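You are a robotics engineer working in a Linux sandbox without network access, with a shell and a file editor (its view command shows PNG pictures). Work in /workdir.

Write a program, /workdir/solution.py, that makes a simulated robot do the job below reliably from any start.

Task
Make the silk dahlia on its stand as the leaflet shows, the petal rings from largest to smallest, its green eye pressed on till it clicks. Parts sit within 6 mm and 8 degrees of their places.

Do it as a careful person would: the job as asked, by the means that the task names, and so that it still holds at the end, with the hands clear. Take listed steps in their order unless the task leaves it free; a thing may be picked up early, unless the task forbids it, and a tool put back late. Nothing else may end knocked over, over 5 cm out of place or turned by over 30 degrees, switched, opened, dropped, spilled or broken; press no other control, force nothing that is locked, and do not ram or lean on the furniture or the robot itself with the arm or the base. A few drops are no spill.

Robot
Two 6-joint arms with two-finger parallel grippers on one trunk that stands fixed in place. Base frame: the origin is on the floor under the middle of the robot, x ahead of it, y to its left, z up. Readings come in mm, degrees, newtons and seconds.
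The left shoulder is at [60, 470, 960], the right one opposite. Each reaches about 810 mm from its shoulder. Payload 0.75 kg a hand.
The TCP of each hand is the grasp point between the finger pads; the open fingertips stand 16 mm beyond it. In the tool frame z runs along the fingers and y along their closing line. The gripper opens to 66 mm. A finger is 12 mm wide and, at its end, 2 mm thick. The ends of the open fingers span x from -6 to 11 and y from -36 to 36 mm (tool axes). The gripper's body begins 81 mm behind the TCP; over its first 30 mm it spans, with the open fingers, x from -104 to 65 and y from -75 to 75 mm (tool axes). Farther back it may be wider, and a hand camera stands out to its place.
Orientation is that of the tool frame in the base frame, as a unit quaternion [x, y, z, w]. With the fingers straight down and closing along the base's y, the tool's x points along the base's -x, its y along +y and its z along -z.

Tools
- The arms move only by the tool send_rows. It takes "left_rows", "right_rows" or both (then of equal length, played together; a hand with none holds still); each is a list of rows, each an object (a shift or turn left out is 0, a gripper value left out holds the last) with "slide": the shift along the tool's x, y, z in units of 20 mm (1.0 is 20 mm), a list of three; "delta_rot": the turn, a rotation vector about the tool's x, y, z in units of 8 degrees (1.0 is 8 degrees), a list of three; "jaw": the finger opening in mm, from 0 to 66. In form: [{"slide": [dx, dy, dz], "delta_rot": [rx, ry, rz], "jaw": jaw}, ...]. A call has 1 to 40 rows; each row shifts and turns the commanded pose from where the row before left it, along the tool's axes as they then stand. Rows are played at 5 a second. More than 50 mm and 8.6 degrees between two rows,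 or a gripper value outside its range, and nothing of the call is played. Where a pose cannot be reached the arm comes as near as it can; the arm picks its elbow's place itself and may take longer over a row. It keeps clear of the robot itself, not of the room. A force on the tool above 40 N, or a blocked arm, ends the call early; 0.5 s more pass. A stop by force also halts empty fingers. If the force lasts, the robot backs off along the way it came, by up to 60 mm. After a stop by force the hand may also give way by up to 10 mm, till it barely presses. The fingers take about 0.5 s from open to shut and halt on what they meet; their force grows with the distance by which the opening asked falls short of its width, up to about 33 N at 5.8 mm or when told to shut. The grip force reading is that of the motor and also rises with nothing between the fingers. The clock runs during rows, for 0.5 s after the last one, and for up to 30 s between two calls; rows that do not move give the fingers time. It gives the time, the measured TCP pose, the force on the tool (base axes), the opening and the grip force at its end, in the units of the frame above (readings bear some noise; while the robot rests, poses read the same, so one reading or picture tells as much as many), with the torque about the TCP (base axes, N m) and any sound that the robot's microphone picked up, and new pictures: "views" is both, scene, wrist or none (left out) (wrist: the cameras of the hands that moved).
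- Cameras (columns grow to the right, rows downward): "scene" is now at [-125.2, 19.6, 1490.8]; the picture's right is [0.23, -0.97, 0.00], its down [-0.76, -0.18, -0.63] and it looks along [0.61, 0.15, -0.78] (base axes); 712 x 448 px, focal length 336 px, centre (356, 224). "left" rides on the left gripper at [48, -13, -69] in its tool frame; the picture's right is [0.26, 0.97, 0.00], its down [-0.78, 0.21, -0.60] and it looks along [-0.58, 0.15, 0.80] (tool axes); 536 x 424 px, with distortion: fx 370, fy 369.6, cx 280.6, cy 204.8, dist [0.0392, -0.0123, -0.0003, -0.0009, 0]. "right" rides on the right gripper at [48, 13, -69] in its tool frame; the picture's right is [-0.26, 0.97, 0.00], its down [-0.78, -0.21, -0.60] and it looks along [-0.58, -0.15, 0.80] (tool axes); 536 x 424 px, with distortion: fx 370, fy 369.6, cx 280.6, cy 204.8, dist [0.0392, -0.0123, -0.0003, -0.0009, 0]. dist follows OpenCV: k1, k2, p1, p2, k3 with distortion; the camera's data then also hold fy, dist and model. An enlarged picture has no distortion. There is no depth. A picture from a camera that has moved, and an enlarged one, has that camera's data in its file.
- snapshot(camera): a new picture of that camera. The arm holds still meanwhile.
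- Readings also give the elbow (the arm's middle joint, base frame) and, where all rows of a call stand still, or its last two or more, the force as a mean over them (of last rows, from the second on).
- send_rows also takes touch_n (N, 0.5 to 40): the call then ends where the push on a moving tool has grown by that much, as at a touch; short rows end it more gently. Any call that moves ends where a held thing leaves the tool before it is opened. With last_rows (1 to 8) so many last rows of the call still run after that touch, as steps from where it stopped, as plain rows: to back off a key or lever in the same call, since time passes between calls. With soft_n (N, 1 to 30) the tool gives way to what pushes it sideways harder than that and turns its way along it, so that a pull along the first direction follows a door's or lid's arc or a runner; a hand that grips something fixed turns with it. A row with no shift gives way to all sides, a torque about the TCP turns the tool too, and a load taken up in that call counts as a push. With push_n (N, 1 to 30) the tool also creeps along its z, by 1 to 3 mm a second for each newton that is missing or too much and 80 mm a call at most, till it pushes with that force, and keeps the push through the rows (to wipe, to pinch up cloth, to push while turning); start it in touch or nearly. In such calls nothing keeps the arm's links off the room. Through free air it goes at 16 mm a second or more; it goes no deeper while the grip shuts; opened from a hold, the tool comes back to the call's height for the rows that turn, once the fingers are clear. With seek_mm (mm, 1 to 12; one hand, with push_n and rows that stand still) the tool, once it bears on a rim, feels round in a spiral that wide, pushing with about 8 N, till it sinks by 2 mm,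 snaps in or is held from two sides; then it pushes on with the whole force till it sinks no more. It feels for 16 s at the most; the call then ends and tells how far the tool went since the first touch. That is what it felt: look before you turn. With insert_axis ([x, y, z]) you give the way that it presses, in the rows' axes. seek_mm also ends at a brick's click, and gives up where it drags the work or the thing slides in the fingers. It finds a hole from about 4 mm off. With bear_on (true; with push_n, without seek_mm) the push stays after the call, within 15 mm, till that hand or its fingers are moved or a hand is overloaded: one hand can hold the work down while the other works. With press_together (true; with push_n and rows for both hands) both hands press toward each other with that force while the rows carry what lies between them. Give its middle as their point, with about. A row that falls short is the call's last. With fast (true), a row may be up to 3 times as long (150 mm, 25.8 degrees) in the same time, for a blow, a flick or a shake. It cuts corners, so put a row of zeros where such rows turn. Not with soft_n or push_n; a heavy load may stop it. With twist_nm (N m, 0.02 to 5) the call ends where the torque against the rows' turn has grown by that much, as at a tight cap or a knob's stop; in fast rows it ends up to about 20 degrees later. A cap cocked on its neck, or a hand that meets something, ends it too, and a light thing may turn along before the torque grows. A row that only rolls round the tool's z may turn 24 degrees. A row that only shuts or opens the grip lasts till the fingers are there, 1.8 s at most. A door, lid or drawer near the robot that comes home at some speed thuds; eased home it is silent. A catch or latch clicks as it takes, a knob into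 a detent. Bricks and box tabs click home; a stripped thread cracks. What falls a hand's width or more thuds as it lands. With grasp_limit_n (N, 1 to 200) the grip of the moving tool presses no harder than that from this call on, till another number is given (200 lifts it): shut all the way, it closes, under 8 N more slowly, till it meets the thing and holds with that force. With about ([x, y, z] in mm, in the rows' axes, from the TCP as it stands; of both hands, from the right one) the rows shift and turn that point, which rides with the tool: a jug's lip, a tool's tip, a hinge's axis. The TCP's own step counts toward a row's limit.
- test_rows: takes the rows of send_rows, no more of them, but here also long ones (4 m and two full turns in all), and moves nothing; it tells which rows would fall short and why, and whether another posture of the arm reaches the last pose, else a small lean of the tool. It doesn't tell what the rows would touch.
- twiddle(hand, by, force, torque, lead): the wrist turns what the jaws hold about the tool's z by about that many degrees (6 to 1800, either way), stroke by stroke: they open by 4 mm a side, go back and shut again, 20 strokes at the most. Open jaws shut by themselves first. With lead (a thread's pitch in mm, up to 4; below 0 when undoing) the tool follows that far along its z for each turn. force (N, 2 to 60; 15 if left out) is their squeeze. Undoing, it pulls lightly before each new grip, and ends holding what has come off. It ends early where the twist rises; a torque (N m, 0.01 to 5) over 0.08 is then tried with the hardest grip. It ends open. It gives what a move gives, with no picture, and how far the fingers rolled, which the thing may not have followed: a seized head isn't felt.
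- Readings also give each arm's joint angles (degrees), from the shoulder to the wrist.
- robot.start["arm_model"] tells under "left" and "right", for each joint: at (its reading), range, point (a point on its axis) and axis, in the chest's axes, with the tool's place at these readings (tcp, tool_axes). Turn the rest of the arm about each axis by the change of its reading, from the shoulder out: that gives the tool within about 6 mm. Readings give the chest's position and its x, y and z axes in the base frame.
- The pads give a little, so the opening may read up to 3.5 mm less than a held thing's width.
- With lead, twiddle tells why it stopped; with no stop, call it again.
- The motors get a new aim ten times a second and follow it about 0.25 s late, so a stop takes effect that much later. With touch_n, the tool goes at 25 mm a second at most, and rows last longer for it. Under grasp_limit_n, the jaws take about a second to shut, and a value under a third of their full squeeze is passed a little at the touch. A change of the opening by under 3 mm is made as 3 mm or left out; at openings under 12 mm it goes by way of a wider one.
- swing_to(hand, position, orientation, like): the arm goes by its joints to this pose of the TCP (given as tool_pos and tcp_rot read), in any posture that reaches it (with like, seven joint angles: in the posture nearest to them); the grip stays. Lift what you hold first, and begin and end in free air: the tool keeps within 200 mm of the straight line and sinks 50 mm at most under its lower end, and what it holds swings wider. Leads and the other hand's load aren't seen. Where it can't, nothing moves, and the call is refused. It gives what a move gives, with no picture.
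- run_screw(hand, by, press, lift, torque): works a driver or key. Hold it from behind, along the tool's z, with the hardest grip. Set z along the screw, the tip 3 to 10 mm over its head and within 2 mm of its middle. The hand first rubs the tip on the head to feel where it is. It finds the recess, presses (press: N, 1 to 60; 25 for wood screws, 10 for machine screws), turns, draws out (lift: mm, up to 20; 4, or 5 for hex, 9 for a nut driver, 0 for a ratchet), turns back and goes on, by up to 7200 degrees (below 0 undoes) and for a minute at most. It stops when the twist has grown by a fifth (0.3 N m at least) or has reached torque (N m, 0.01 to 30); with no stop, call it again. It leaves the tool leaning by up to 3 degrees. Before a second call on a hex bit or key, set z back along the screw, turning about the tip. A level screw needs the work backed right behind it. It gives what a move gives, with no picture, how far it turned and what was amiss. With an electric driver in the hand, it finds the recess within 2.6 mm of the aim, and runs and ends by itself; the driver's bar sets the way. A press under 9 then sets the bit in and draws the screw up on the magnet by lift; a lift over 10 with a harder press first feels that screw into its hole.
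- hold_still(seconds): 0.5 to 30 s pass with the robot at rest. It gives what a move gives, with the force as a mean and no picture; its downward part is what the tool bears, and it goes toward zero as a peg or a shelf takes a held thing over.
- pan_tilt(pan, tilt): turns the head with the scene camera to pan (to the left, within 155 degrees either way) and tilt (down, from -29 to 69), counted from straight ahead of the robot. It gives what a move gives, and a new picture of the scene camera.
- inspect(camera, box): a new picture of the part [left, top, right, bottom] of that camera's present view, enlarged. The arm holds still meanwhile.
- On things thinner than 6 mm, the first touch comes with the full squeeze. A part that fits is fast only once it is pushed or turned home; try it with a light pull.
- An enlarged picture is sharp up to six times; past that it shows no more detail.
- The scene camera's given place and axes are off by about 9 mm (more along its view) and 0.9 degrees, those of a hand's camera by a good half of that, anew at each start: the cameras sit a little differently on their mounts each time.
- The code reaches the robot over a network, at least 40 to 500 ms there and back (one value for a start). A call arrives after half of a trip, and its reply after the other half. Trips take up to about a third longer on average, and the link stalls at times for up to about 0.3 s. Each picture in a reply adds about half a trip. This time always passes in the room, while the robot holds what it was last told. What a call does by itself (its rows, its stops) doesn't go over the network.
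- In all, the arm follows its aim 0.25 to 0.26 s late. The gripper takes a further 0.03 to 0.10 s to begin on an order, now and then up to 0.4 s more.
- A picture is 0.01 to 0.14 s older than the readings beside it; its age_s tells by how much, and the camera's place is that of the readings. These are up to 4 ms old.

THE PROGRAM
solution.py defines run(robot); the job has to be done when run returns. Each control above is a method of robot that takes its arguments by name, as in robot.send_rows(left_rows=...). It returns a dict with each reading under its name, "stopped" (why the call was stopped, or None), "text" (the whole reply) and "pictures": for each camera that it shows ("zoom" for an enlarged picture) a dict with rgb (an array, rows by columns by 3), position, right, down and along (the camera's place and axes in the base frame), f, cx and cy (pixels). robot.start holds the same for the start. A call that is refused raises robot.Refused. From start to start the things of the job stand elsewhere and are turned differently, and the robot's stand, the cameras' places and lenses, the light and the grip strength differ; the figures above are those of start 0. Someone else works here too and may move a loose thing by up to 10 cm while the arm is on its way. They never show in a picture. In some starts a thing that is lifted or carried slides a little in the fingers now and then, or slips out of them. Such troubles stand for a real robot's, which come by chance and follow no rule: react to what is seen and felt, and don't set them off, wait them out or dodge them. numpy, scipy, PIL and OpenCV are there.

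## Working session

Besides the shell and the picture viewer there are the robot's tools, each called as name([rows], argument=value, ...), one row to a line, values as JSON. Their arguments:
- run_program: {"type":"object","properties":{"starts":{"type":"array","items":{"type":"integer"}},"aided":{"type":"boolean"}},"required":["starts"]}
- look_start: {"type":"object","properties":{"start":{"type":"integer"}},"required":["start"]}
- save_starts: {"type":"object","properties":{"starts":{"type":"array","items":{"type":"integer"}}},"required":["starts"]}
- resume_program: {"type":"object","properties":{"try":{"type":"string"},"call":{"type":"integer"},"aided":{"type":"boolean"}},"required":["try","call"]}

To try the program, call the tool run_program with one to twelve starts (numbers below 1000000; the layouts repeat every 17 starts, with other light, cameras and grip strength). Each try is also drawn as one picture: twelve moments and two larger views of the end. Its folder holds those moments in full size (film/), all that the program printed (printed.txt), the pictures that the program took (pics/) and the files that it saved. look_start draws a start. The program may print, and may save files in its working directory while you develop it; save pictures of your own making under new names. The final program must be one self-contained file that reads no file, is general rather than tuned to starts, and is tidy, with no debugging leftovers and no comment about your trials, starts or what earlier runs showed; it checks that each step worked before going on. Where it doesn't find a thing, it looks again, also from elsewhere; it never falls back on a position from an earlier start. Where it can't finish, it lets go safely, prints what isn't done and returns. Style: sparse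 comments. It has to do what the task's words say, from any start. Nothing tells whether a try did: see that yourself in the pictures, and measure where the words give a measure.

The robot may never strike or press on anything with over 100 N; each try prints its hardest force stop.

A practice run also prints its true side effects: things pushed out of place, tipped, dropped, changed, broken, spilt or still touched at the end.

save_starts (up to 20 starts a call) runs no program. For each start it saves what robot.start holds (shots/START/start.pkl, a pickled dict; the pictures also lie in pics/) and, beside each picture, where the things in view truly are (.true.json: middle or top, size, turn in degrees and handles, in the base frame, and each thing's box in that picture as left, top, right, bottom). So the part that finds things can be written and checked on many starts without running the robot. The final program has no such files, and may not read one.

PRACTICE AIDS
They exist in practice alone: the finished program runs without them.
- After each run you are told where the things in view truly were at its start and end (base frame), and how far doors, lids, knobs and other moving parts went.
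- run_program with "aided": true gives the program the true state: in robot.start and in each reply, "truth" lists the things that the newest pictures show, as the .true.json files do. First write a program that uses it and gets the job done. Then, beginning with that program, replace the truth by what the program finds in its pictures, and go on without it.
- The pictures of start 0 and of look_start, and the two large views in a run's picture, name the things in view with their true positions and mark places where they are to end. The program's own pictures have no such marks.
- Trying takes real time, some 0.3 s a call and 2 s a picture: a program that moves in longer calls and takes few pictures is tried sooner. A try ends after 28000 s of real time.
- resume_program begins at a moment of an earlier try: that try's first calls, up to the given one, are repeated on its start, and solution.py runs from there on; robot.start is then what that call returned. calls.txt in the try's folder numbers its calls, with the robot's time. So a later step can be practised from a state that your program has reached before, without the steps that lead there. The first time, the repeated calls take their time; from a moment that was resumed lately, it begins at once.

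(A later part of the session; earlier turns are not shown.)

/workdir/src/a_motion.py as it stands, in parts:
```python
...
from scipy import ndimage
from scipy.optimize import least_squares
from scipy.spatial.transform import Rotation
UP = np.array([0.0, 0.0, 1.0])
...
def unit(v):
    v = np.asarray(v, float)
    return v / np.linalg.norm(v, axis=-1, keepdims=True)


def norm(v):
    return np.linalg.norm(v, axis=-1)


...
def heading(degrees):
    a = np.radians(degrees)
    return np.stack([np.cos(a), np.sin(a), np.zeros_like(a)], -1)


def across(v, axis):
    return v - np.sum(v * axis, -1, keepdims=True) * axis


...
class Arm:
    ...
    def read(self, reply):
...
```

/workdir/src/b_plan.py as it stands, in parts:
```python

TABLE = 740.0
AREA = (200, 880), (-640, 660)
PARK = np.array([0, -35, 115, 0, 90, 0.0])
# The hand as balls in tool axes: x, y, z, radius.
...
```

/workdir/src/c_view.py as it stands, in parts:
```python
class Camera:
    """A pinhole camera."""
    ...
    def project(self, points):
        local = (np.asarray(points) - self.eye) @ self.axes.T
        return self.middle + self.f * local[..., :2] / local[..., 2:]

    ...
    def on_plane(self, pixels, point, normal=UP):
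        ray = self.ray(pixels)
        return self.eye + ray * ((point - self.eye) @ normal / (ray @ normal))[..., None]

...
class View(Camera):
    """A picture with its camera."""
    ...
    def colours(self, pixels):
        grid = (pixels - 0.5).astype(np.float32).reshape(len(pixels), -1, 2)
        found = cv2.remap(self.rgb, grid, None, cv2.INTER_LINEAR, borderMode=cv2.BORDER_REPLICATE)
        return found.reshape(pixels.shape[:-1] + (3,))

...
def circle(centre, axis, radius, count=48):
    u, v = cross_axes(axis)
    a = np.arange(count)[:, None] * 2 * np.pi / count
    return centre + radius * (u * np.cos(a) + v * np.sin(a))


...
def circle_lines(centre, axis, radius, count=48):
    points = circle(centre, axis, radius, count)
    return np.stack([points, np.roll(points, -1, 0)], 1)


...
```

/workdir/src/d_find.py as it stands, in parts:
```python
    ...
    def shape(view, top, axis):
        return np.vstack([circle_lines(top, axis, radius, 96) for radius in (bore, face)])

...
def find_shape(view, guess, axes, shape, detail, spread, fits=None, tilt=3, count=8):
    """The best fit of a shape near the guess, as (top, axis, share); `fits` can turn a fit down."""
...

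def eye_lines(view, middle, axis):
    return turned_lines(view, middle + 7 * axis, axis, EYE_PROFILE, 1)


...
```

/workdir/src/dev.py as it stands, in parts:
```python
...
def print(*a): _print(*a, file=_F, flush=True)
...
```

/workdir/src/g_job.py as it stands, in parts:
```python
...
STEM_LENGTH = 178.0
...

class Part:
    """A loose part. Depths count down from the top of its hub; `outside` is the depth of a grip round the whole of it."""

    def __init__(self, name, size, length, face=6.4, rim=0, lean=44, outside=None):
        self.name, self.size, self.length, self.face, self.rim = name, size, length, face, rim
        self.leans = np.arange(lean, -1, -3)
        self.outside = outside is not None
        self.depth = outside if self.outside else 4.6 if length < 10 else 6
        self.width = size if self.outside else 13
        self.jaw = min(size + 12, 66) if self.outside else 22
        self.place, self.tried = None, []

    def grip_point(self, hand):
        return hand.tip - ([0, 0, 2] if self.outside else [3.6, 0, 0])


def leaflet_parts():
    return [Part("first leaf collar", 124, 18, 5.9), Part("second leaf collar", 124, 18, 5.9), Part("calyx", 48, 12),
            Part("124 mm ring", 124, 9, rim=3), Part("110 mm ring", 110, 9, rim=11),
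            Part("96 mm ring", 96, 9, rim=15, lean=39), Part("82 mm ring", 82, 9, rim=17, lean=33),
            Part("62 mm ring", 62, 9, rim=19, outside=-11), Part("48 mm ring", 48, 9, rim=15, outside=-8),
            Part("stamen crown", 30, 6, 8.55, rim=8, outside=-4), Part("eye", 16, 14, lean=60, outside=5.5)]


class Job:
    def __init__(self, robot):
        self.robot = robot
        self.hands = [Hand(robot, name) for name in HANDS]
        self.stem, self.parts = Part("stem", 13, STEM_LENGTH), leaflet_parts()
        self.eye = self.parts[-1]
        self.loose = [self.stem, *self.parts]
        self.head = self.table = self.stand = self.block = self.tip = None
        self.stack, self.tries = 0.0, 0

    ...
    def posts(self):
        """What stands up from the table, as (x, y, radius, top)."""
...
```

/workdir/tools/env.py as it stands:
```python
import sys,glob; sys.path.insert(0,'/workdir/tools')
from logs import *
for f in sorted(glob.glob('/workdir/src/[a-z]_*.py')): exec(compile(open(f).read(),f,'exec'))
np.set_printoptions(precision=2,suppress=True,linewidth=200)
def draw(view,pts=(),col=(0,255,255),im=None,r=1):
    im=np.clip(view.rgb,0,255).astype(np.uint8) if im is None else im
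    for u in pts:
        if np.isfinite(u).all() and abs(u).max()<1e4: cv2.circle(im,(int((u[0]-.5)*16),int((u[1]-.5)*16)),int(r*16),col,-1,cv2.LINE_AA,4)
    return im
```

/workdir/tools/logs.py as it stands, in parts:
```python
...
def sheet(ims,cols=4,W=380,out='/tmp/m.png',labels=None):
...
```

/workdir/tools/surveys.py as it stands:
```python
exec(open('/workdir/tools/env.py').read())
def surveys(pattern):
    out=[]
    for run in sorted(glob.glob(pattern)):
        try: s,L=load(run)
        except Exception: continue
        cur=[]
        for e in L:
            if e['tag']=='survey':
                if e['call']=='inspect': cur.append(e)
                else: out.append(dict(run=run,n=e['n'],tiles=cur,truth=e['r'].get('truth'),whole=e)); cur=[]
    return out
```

View /tmp/m.png

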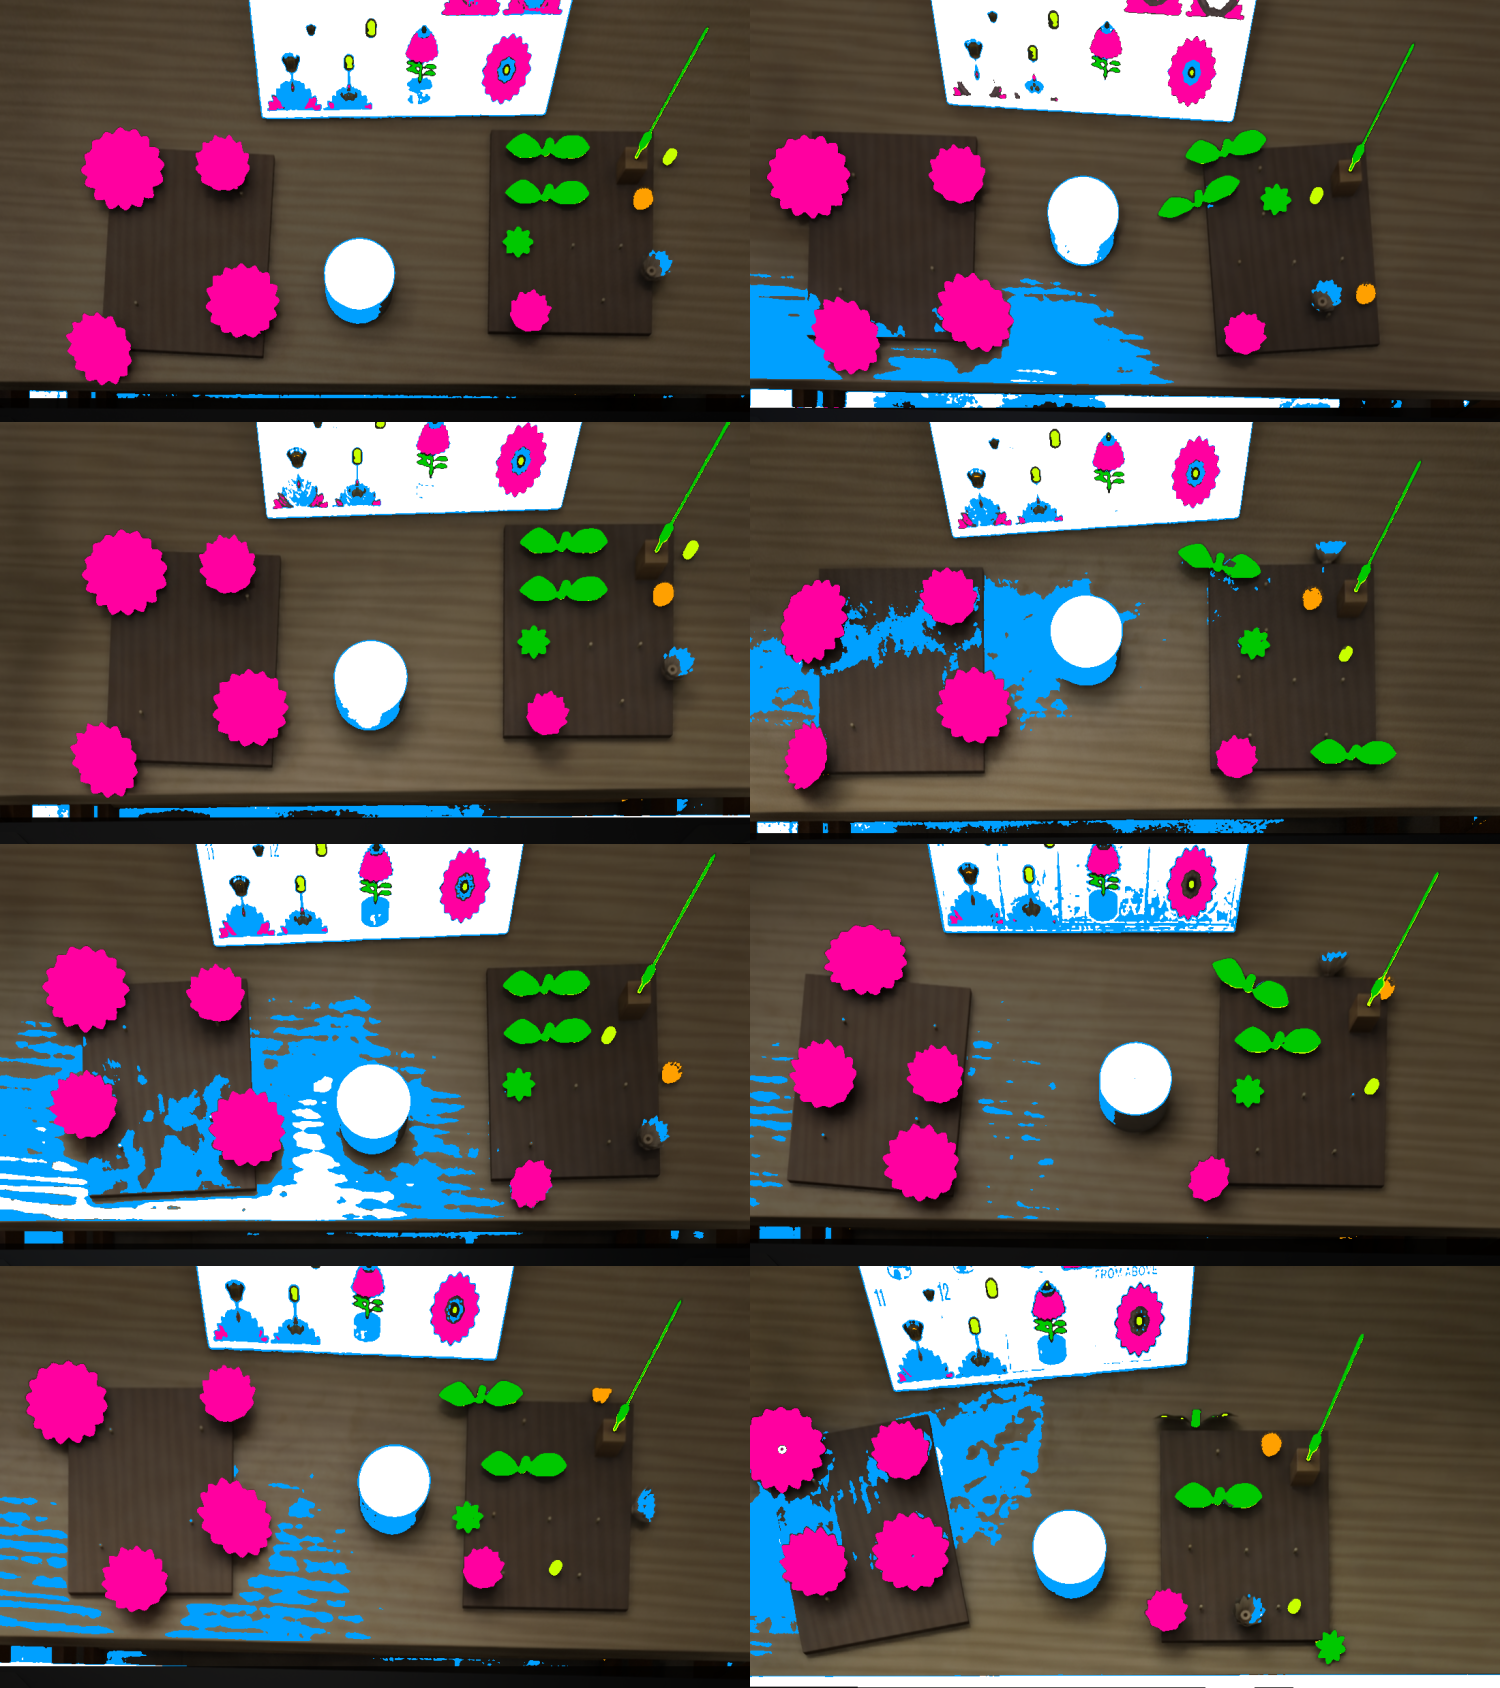

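```bash
cd /workdir; cat > src/f_table.py <<'E'


PINE = np.array([170, 142, 106])
BOARD = TABLE + 8


def blurred(image, width):
    return cv2.GaussianBlur(image.astype(np.float32), (0, 0), width)


def room(mask):
    """The distance from each pixel to the nearest one outside the mask."""
    return cv2.distanceTransform(mask.astype(np.uint8), cv2.DIST_L2, 5)


def peaks(score, least, apart):
    """Pixels of the score's peaks, the highest first."""
    rows, columns = np.nonzero((score > least) & (score == ndimage.maximum_filter(score, apart)))
    found = []
    for k in np.argsort(-score[rows, columns])[:200]:
        if all(norm(pixel - [columns[k], rows[k]]) > apart / 2 for pixel in found):
            found.append(np.array([columns[k], rows[k]], float))
    return found


def match(image, shape, reach, turns, step=2):
    """How much more of the image lies inside shape(u, v) than round it, and at which turn most so."""
    small = cv2.resize(image.astype(np.float32), None, fx=1 / step, fy=1 / step, interpolation=cv2.INTER_AREA)
    y, x = np.mgrid[-reach // step:reach // step + 1, -reach // step:reach // step + 1] * step
    scores = []
    for c, s, _ in heading(turns):
        inside, outside = shape(x * c + y * s, y * c - x * s)
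        scores.append(cv2.filter2D(small, -1, np.float32(inside / inside.sum() - outside / outside.sum())))
    size = image.shape[::-1]
    return cv2.resize(np.max(scores, 0), size), cv2.resize(np.float32(turns)[np.argmax(scores, 0)], size, interpolation=cv2.INTER_NEAREST)


def collar_shape(u, v):
    leaves = np.hypot((np.abs(u) - 34) / 27, v / 15)
    return (leaves < 0.9) | (np.hypot(u, v) < 6), (leaves > 1.2) & (leaves < 1.5) & (np.abs(u) > 10)


def leaflet_shape(u, v):
    inside = (np.abs(u) < 160) & (v > 0) & (v < 50)
    return inside, ~inside & (np.abs(u) < 200) & (v > -16) & (v < 50)


class Table(View):
    """Pictures from one place, joined to a view straight down with a pixel to the millimetre of the table."""

    def __init__(self, views):
        eye, corner = views[0].eye, np.array(AREA)[::-1, 0]
        Camera.__init__(self, eye, [[0, 1, 0], [1, 0, 0], -UP], eye[2] - TABLE, eye[1::-1] - corner, np.ptp(AREA, 1)[::-1])
        self.pixels = np.dstack(np.indices(self.size[::-1])[::-1]) + 0.5
        self.points = self.place(self.pixels, TABLE)
        total, weights = 0.0, 1e-6
        for view in views:
            pixels = view.project(self.points)
            weight = np.clip(np.minimum(pixels, view.size - pixels).min(-1), 0, 20) * (view.depth(self.points) > 0)
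            total, weights = total + view.colours(pixels) * weight[..., None], weights + weight
        self.open = weights > 2
        rgb = total / weights[..., None]
        self.rgb = blurred(rgb * PINE / np.median(rgb[self.open], 0), 0.7)
        hue, self.saturation, self.value = cv2.split(cv2.cvtColor(self.rgb / 255, cv2.COLOR_RGB2HSV))
        self.hue = (hue + 90) % 360 - 90

    def place(self, pixels, z):
        return self.on_plane(pixels, UP * z)

    def coloured(self, low, high, saturation):
        return self.open & (self.hue > low) & (self.hue < high) & (self.saturation > saturation)

    def outline(self, points):
        mask = np.zeros(self.open.shape, np.uint8)
        return cv2.fillConvexPoly(mask, cv2.convexHull(self.project(points).astype(np.int32)), 1) > 0

    def covered(self, posts):
        """What lies in or behind these posts."""
        mask = np.zeros(self.open.shape, bool)
        for x, y, radius, top in posts:
            mask |= self.outline(np.vstack([circle([x, y, z], UP, radius) for z in (TABLE, min(top, self.eye[2] - 60))]))
        return mask

    def leaflet(self):
        """Posts along the leaflet, found by its long pale lower edge."""
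        pale = np.clip((0.3 - self.saturation) / 0.15, 0, 1) * self.open * (self.points[..., 0] > 500)
        score, turns = match(pale, leaflet_shape, 212, np.arange(-30, 31, 2.0), 4)
        for pixel in peaks(score, 0.3, 200)[:1]:
            c, s, _ = heading(turns[int(pixel[1]), int(pixel[0])])
            return [(*self.place(pixel + [u * c - 58 * s, u * s + 58 * c], TABLE)[:2], 66, 1005) for u in range(-140, 141, 20)]
        return []

    def stand(self):
        def is_grey(view, top, axis):
            rows, columns = np.clip(view.project(circle(top, axis, 42)), 0, view.size - 1).astype(int).T[::-1]
            return np.percentile(self.saturation[rows, columns], 20) < 0.2

        top, _, share = find_shape(self, np.array([450, 0, STAND_TOP]), [UP], rim_lines, 2, 600, is_grey, 0.1, 20)
        return self.place(self.project(top), STAND_TOP) if share > 0.3 else None

    def stem(self):
        """The tip of the upright stem."""
        green = self.coloured(52, 150, 0.25)
        thin = green & (room(room(green) < 5) > 7)
        feet = self.place(self.pixels[green][::3], BOARD + 40)
        if not len(feet):
            return None
        heights = np.arange(BOARD + 40, BOARD + STEM_LENGTH + 16, 2)
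        pixels = self.project(feet[:, None] + UP * (heights - feet[0, 2])[:, None]) - 0.5
        along = ndimage.map_coordinates(np.float32(room(~thin) < 3) + 0.5 * green, np.moveaxis(pixels, -1, 0)[::-1], order=0)
        score = along @ np.where(heights < BOARD + STEM_LENGTH, 1, -1) / len(heights)
        return np.r_[feet[np.argmax(score), :2], BOARD + STEM_LENGTH] if score.max() > 0.6 else None

    def greens(self, collars):
        """Pixels that may be leaf collars, and those that may be the calyx."""
        green, found = self.coloured(76, 150, 0.25), []
        green = room(room(green) < 4) <= 4
        for _ in range(collars):
            score, turns = match(green, collar_shape, 80, np.arange(0, 180, 10.0))
            for pixel in peaks(score, 0.55, 60)[:1]:
                c, s, _ = heading(turns[int(pixel[1]), int(pixel[0])])
                offsets = self.pixels - pixel
                green &= np.hypot((offsets @ [c, s] / 68) ** 2, (offsets @ [-s, c] / 25) ** 2) > 1
                found.append(pixel)
        rest = peaks(blurred(green, 12), 0.07, 45)
        return found + rest[::-1], rest

    def pinks(self):
        """The middle and width of each pink patch; patches that touch are parted at their neck."""
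        pink = ndimage.binary_fill_holes(self.coloured(-60, 10, 0.2))
        depth, labels = blurred(room(pink), 4), ndimage.label(pink)[0]
        seeds = np.array(peaks(depth, 7, 51)).reshape(-1, 2)
        cells = tuple(seeds.astype(int).T[::-1])
        found = []
        for k, label in enumerate(labels[cells]):
            pixels = self.pixels[labels == label]
            pixels = pixels[np.argmin(norm(pixels[:, None] - seeds) - depth[cells] + 1e4 * (labels[cells] != label), 1) == k]
            if len(pixels) > 300:
                points = self.place(cv2.convexHull(np.float32(pixels))[:, 0], BOARD + 18)
                points = across(points, unit(points.mean(0) - self.eye))
                found.append((pixels.mean(0), norm(points[:, None] - points).max()))
        return found

    def creams(self, posts):
        """The cream ring hardly differs from the table but by the edges of its petals."""
        plain = self.open & (self.hue > 12) & (self.hue < 55) & (self.saturation < 0.62) & ~self.covered(posts)
        gy, gx = np.gradient(np.log(self.value + 0.05))
        strength = np.hypot(gx, gy) + 1e-6
        weight = np.clip(strength / 0.04 - 0.4, 0, 1) * (room(plain) > 4) * (self.value > 0.5 * blurred(self.value, 12))
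        xx, xy, yy = (blurred(weight * a * b / strength ** 2, 11) for a, b in ((gx, gx), (gx, gy), (gy, gy)))
        self.dbg = score = xx + yy - np.hypot(xx - yy, 2 * xy)
        return peaks(score, 0.08, 50)

    def free_spot(self, shoulder, radius):
        """A bare place on the table, well within an arm's reach."""
        bare = self.coloured(30, 45, 0.1) & (np.abs(self.value - blurred(self.value, 5)) < 0.15 * self.value)
        gap = room(np.pad(blurred(bare, 1.5) > 0.5, 1))[1:-1, 1:-1] - radius
        cost = np.maximum(35 - gap, 0) * 10 + np.abs(norm(self.points[..., :2] - shoulder[:2]) - 470) + 200 * (self.points[..., 0] < 340)
        return self.points.reshape(-1, 3)[np.argmin(cost)]
E
python3 - <<'E'
import sys; sys.path.insert(0,'tools'); from sub import sub
sub('d_find.py','def eye_lines(','''def rim_lines(view, top, axis):
    return circle_lines(top, axis, 50, 96)


def eye_lines(''')
sub('b_plan.py','TABLE = 740.0\n','TABLE = 740.0\nSTAND_TOP = TABLE + 40\n')
sub('b_plan.py','AREA = (200, 880)','AREA = (220, 860)')
E
cat > /tmp/a.py <<'E'
exec(open('/workdir/tools/surveys.py').read())
import time
S=surveys('runs/03[89]_*'); seen=set(); ims=[]
for s in S:
    if s['run'] in seen: continue
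    seen.add(s['run']); t0=time.time(); T=Table([View(pic(e)) for e in s['tiles']]); t1=time.time()
    walls=T.leaflet(); T.open&=~T.covered(walls); st=T.stand(); stem=T.stem(); co,ca=T.greens(2); pk=T.pinks()
    cr=T.creams([(*st[:2],54,STAND_TOP),(*stem[:2],24,BOARD+35)])
    print('%.1f %.1f'%(t1-t0,time.time()-t1),len(walls),st,stem,sorted(round(p[1]) for p in pk),[round(float(T.dbg[int(p[1]),int(p[0])]),2) for p in cr][:5],len(co),len(ca))
    im=np.clip(T.rgb,0,255).astype(np.uint8); im[~T.open]//=2
    for P,c in ((co[:2],(0,0,255)),(ca[:1],(255,255,255)),([p[0] for p in pk],(0,255,255)),(cr[:1],(255,0,0)),(cr[1:],(0,0,0)),([T.project(st),T.project(stem)],(255,0,255)),([T.project(T.free_spot(np.array([60,-470]),60))],(0,255,0))): draw(T,P,c,im,5)
    ims.append(im[::-1,::-1][40:,100:-30])
sheet(ims,2,700)
E
python3 /tmp/a.py
```

```text
1.2 1.1 15 [389.33 -17.03 780.  ] [ 567.51 -406.78  926.  ] [59, 78, 93, 106, 115] [0.63, 0.37, 0.31, 0.28, 0.26] 4 2
1.0 1.3 15 [475.13  20.16 780.  ] [ 544.12 -353.41  926.  ] [60, 62, 79, 94, 106, 118] [0.53, 0.33, 0.33, 0.32, 0.3] 4 2
1.3 1.4 15 [415.94 -32.24 780.  ] [ 605.91 -433.92  926.  ] [41, 41, 62, 81, 95, 109, 119] [0.65, 0.39, 0.29, 0.29, 0.27] 4 2
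1.3 1.1 15 [478.54  15.59 780.  ] [ 548.81 -361.85  926.  ] [59, 80, 91, 105, 119] [0.51, 0.5, 0.48, 0.3, 0.3] 4 2
1.3 1.2 15 [413.27 -36.32 780.  ] [ 582.49 -411.45  926.  ] [43, 43, 62, 82, 96, 108, 119] [0.53, 0.42, 0.3, 0.27, 0.26] 4 2
1.0 1.5 15 [444.45 -52.56 780.  ] [ 560.02 -380.57  926.  ] [60, 81, 94, 109, 116] [0.52, 0.43, 0.36, 0.28, 0.28] 4 2
1.0 1.1 15 [470.45 -65.18 780.  ] [ 554.43 -374.01  926.  ] [30, 61, 64, 79, 95, 104, 114] [0.53, 0.49, 0.46, 0.34, 0.32] 4 2
1.0 1.1 15 [380.    39.29 780.  ] [ 518.85 -298.18  926.  ] [60, 82, 95, 109, 118] [0.71, 0.36, 0.36, 0.31, 0.28] 4 2
```

View /tmp/m.png

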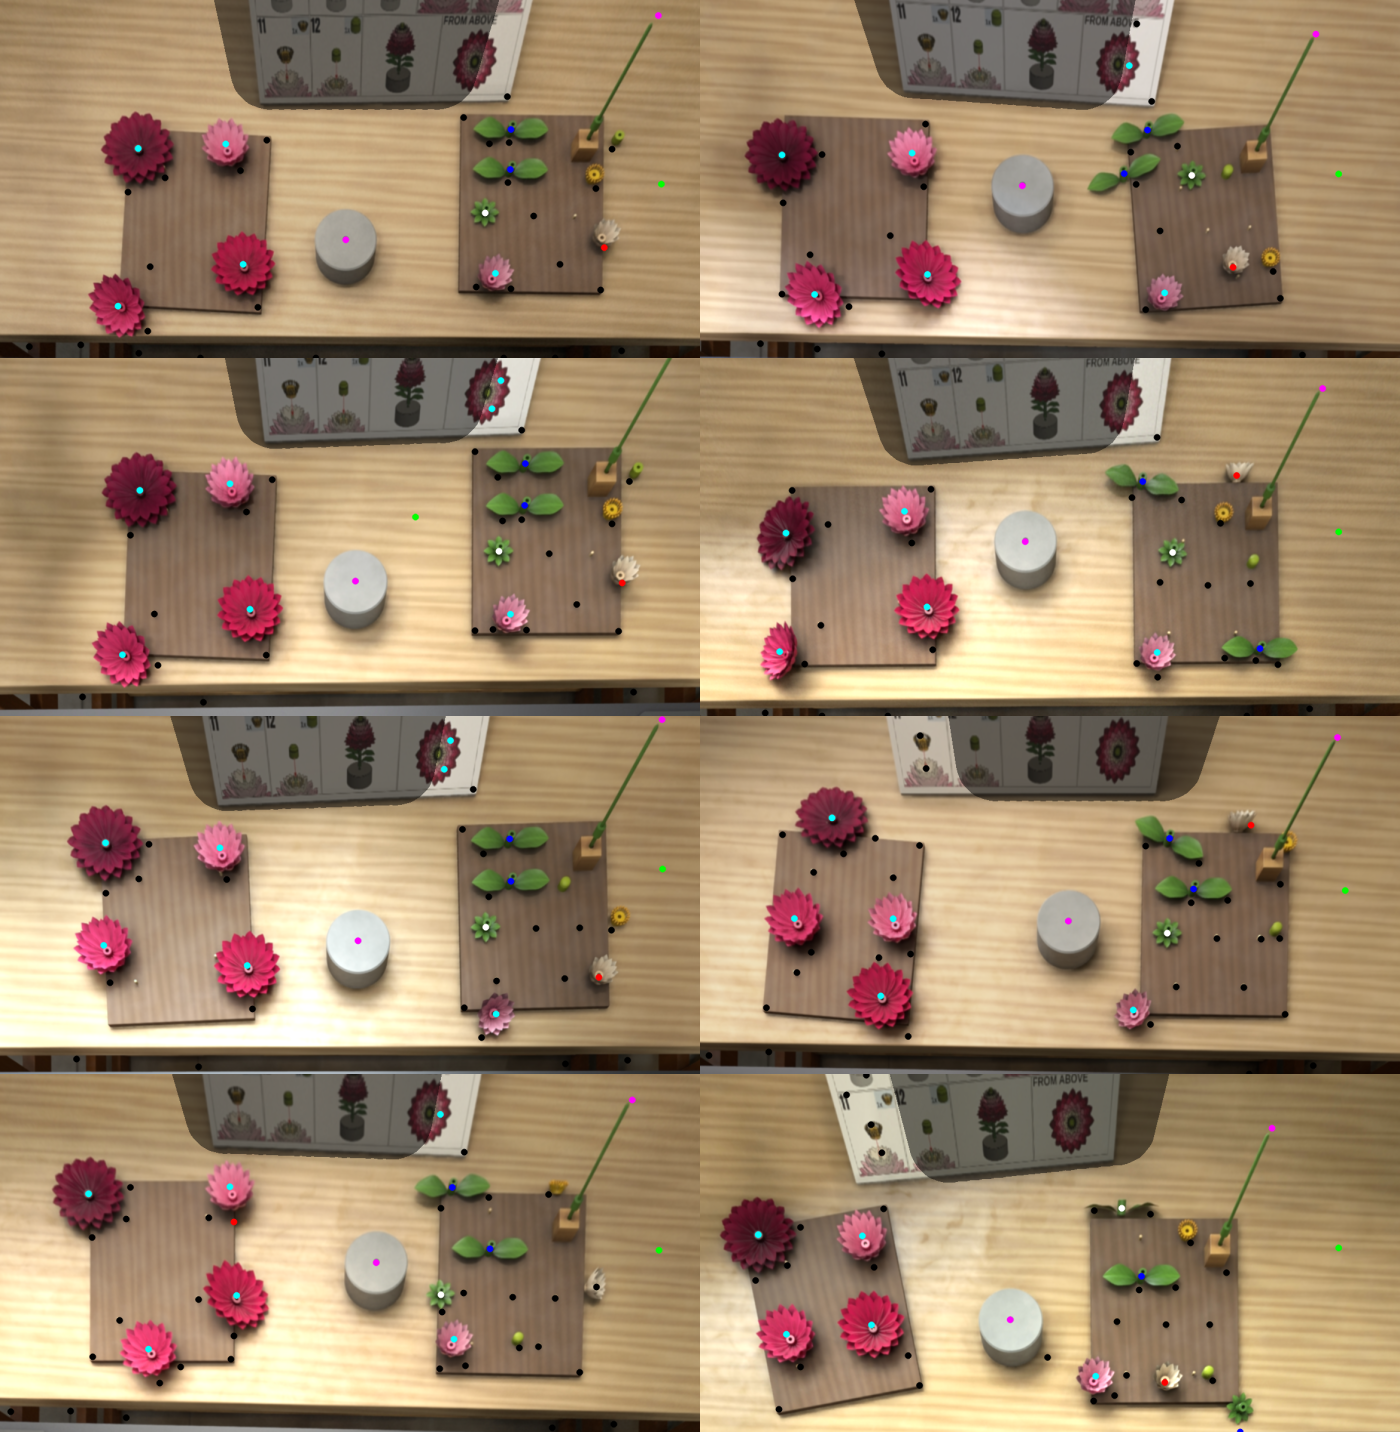

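```bash
cd /workdir; python3 - <<'E'
import sys; sys.path.insert(0,'tools'); from sub import sub
f='f_table.py'
sub(f,'''    inside = (np.abs(u) < 160) & (v > 0) & (v < 50)
    return inside, ~inside & (np.abs(u) < 200) & (v > -16) & (v < 50)''','''    inside = (np.abs(u) < 200) & (v > 0) & (v < 50)
    return inside, ~inside & (np.abs(u) < 250) & (v > -16) & (v < 50)''')
sub(f,'leaflet_shape, 212,','leaflet_shape, 256,')
sub(f,'for u in range(-140, 141, 20)]','for u in range(-180, 181, 20)]')
sub(f,'(0, 0), width)','(0, 0), width, borderType=cv2.BORDER_REPLICATE)')
sub(f,'''        gy, gx = np.gradient(np.log(self.value + 0.05))
        strength = np.hypot(gx, gy) + 1e-6
        weight = np.clip(strength / 0.04 - 0.4, 0, 1) * (room(plain) > 4) * (self.value > 0.5 * blurred(self.value, 12))
''','''        light = np.log(self.value + 0.05)
        gy, gx = np.gradient(light - blurred(light, 2.5))
        strength = np.hypot(gx, gy) + 1e-6
        weight = np.clip(strength / 0.012 - 0.6, 0, 1) * (room(plain) > 7) * (self.value > 0.9 * blurred(self.value, 14))
''')
sub(f,'''    def greens(self, collars):
        """Pixels that may be leaf collars, and those that may be the calyx."""
        green, found = self.coloured(76, 150, 0.25), []
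''','''    def greens(self, collars, posts):
        """Pixels that may be leaf collars, and those that may be the calyx."""
        green, found = self.coloured(76, 150, 0.25) & ~self.covered(posts), []
''')
sub(f,'''    def free_spot(''','''    def find(self, parts, posts):
        """Places at which each part may lie, the likeliest first; the posts are things that could pass for one."""
        collars, calyxes = self.greens(sum(part.colour == "leaf" for part in parts), posts)
        pixels = {"leaf": collars, "green": calyxes, "cream": self.creams(posts),
                  "yellow": peaks(blurred(self.coloured(30, 52, 0.68), 8), 0.15, 40),
                  "lime": peaks(blurred(room(self.coloured(52, 78, 0.5)) > 2.5, 5), 0.15, 30)}
        found = {part: pixels.get(part.colour, []) for part in parts}
        rings, pinks = [part for part in parts if part.colour == "pink"], self.pinks()
        misfit = np.array([[width - 0.965 * ring.size for _, width in pinks] for ring in rings]).reshape(len(rings), len(pinks))
        for ring, pink in zip(*linear_sum_assignment(np.minimum(misfit ** 2, 900))):
            if -30 < misfit[ring, pink] < 10:
                found[rings[ring]] = [pinks[pink][0]]
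        return {part: [np.r_[self.place(pixel, BOARD + (part.length + part.rim) * 0.6)[:2], BOARD + part.length] for pixel in found[part]]
                for part in parts}

    def free_spot(''')
sub('b_plan.py','AREA = (220, 860)','AREA = (200, 860)')
sub('a_motion.py','import least_squares','import least_squares, linear_sum_assignment')
s=open('src/g_job.py').read()
a=s.index('class Part:'); b=s.index('class Job:')
s=s[:a]+'''class Part:
    """A loose part. Depths count down from the top of its hub; `outside` is the depth of a grip round the whole of it."""

    def __init__(self, name, colour, size, length, face=6.4, rim=0, lean=60, outside=None):
        self.name, self.colour, self.size, self.length, self.face, self.rim = name, colour, size, length, face, rim
        self.leans = np.arange(lean, -1, -3)
        self.outside = outside is not None
        self.depth = outside if self.outside else 4.6 if length < 10 else 6
        self.width = size if self.outside else 13
        self.jaw = min(size + 12, 66) if self.outside else 22
        self.place, self.tried, self.ruled_out = None, [], []

    def grip_point(self, hand):
        return hand.tip - ([0, 0, 2] if self.outside else [3.6, 0, 0])


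def leaflet_parts():
    return [Part("first leaf collar", "leaf", 124, 18, face=5.9, lean=50),
            Part("second leaf collar", "leaf", 124, 18, face=5.9, lean=50),
            Part("calyx", "green", 48, 12, lean=50),
            Part("124 mm ring", "pink", 124, 9, rim=3, lean=44),
            Part("110 mm ring", "pink", 110, 9, rim=11, lean=44),
            Part("96 mm ring", "pink", 96, 9, rim=15, lean=39),
            Part("82 mm ring", "pink", 82, 9, rim=17, lean=33),
            Part("62 mm ring", "pink", 62, 9, rim=19, outside=-11),
            Part("48 mm ring", "cream", 48, 9, rim=15, outside=-8),
            Part("stamen crown", "yellow", 30, 9, face=8.55, rim=5, outside=-4),
            Part("eye", "lime", 16, 14, outside=4.8)]


'''+s[b:]
s=s.replace('Part("stem", 13,','Part("stem", "green", 13,')
open('src/g_job.py','w').write(s)
E
cat > tools/chk_survey.py <<'E'
exec(open('/workdir/tools/surveys.py').read())
import time
S=surveys(sys.argv[1]); ims=[]; lab=[]; seen=set(); worst={}; margins=[]
for s in S:
    tr=s['truth'] or []
    get=lambda k,size=None:[t for t in tr if k in t['name'] and (size is None or t['size'][0]==size)]
    key=(s['run'],tuple(tuple(t['centre']) for t in tr if t['centre'][2]<800 and 'board' not in t['name']), tuple(t['centre'][2]>800 for t in tr))
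    if key in seen or not get('stand'): continue
    seen.add(key)
    T=Table([View(pic(e)) for e in s['tiles']])
    walls=T.leaflet(); T.open&=~T.covered(walls); st=T.stand(); tst=np.array(get('stand')[0]['centre'])+UP*20
    bad=[]
    if st is None or norm(st-tst)>35: bad.append(('stand',st)); st=tst
    off=st-tst
    lf=get('leaflet')
    if not walls or (lf and norm(np.mean(walls,0)[:2]-lf[0]['centre'][:2]-off[:2])>30): bad.append('leaflet')
    posts=[(*st[:2],54,STAND_TOP)]
    stem=get('stem'); c=np.array(stem[0]['centre']) if stem else None
    if c is not None and norm(c[:2]-tst[:2])>60 and 830<c[2]<845:
        f=T.stem(); blk=c+off
        if f is None or norm((f-c-off)[:2])>25: bad.append(('stem',f))
        else: worst['stem']=max(worst.get('stem',0),norm((f-c-off)[:2]))
        posts.append((*blk[:2],10,930))
    elif c is None or norm(c[:2]-tst[:2])<20: T.open&=~T.covered([(*st[:2],70,900),(*st[:2],30,935)])
    if 'blk' in globals(): posts.append((*blk[:2],26,BOARD+36))
    col=[t for t in get('collar') if t['centre'][2]<790]
    P=[col[:1] if len(col)==2 else [],col[-1:],get('calyx')]+[get('ring',z) for z in (124,110,96,82,62,48)]+[get('crown'),get('eye')]
    parts={p:np.array(t[0]['centre']) for p,t in zip(leaflet_parts(),P) if t and t[0]['centre'][2]<790}
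    F=T.find(list(parts),posts)
    for p,c in parts.items():
        d=[norm((f-c-off)[:2]) for f in F[p]]; k=int(np.argmin(d)) if d else -1
        if k<0 or d[k]>28 or k>(p.colour=='leaf' and len(col)==2): bad.append((p.name,k,round(d[k]) if d else None))
        else: worst[p.colour]=max(worst.get(p.colour,0),round(d[k]))
        if p.colour=='cream' and len(F[p]): margins.append([round(float(T.dbg[int(q[1]),int(q[0])]),2) for q in T.creams(posts)[:2]])
    if bad:
        print(s['run'],s['n'],bad); im=np.clip(T.rgb,0,255).astype(np.uint8); im[~T.open]//=2
        for p in parts: draw(T,[T.project(f) for f in F[p][:1]],(0,255,255),im,5)
        ims.append(im[::-1,::-1][40:,100:-30]); lab.append(f"{s['run']} {s['n']}")
print(len(seen),worst); print(*margins)
if ims: sheet(ims[:8],2,700,labels=lab)
E
python3 tools/chk_survey.py 'runs/03[89]_*'
```

```text
runs/038_start2 778 [('124 mm ring', 0, 50)]
28 {'stem': np.float64(23.403773418059107), 'leaf': 22, 'green': 17, 'pink': 15, 'cream': 19, 'yellow': 13, 'lime': 15}
[0.36, 0.19] [0.47, 0.17] [0.4, 0.17] [0.4, 0.17] [0.22, 0.15] [0.39, 0.15] [0.39, 0.19] [0.39, 0.19] [0.38, 0.19] [0.43, 0.17] [0.3, 0.17] [0.34, 0.17] [0.35, 0.17] [0.38, 0.18] [0.41, 0.17] [0.46, 0.18] [0.48, 0.16] [0.49, 0.15]
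```

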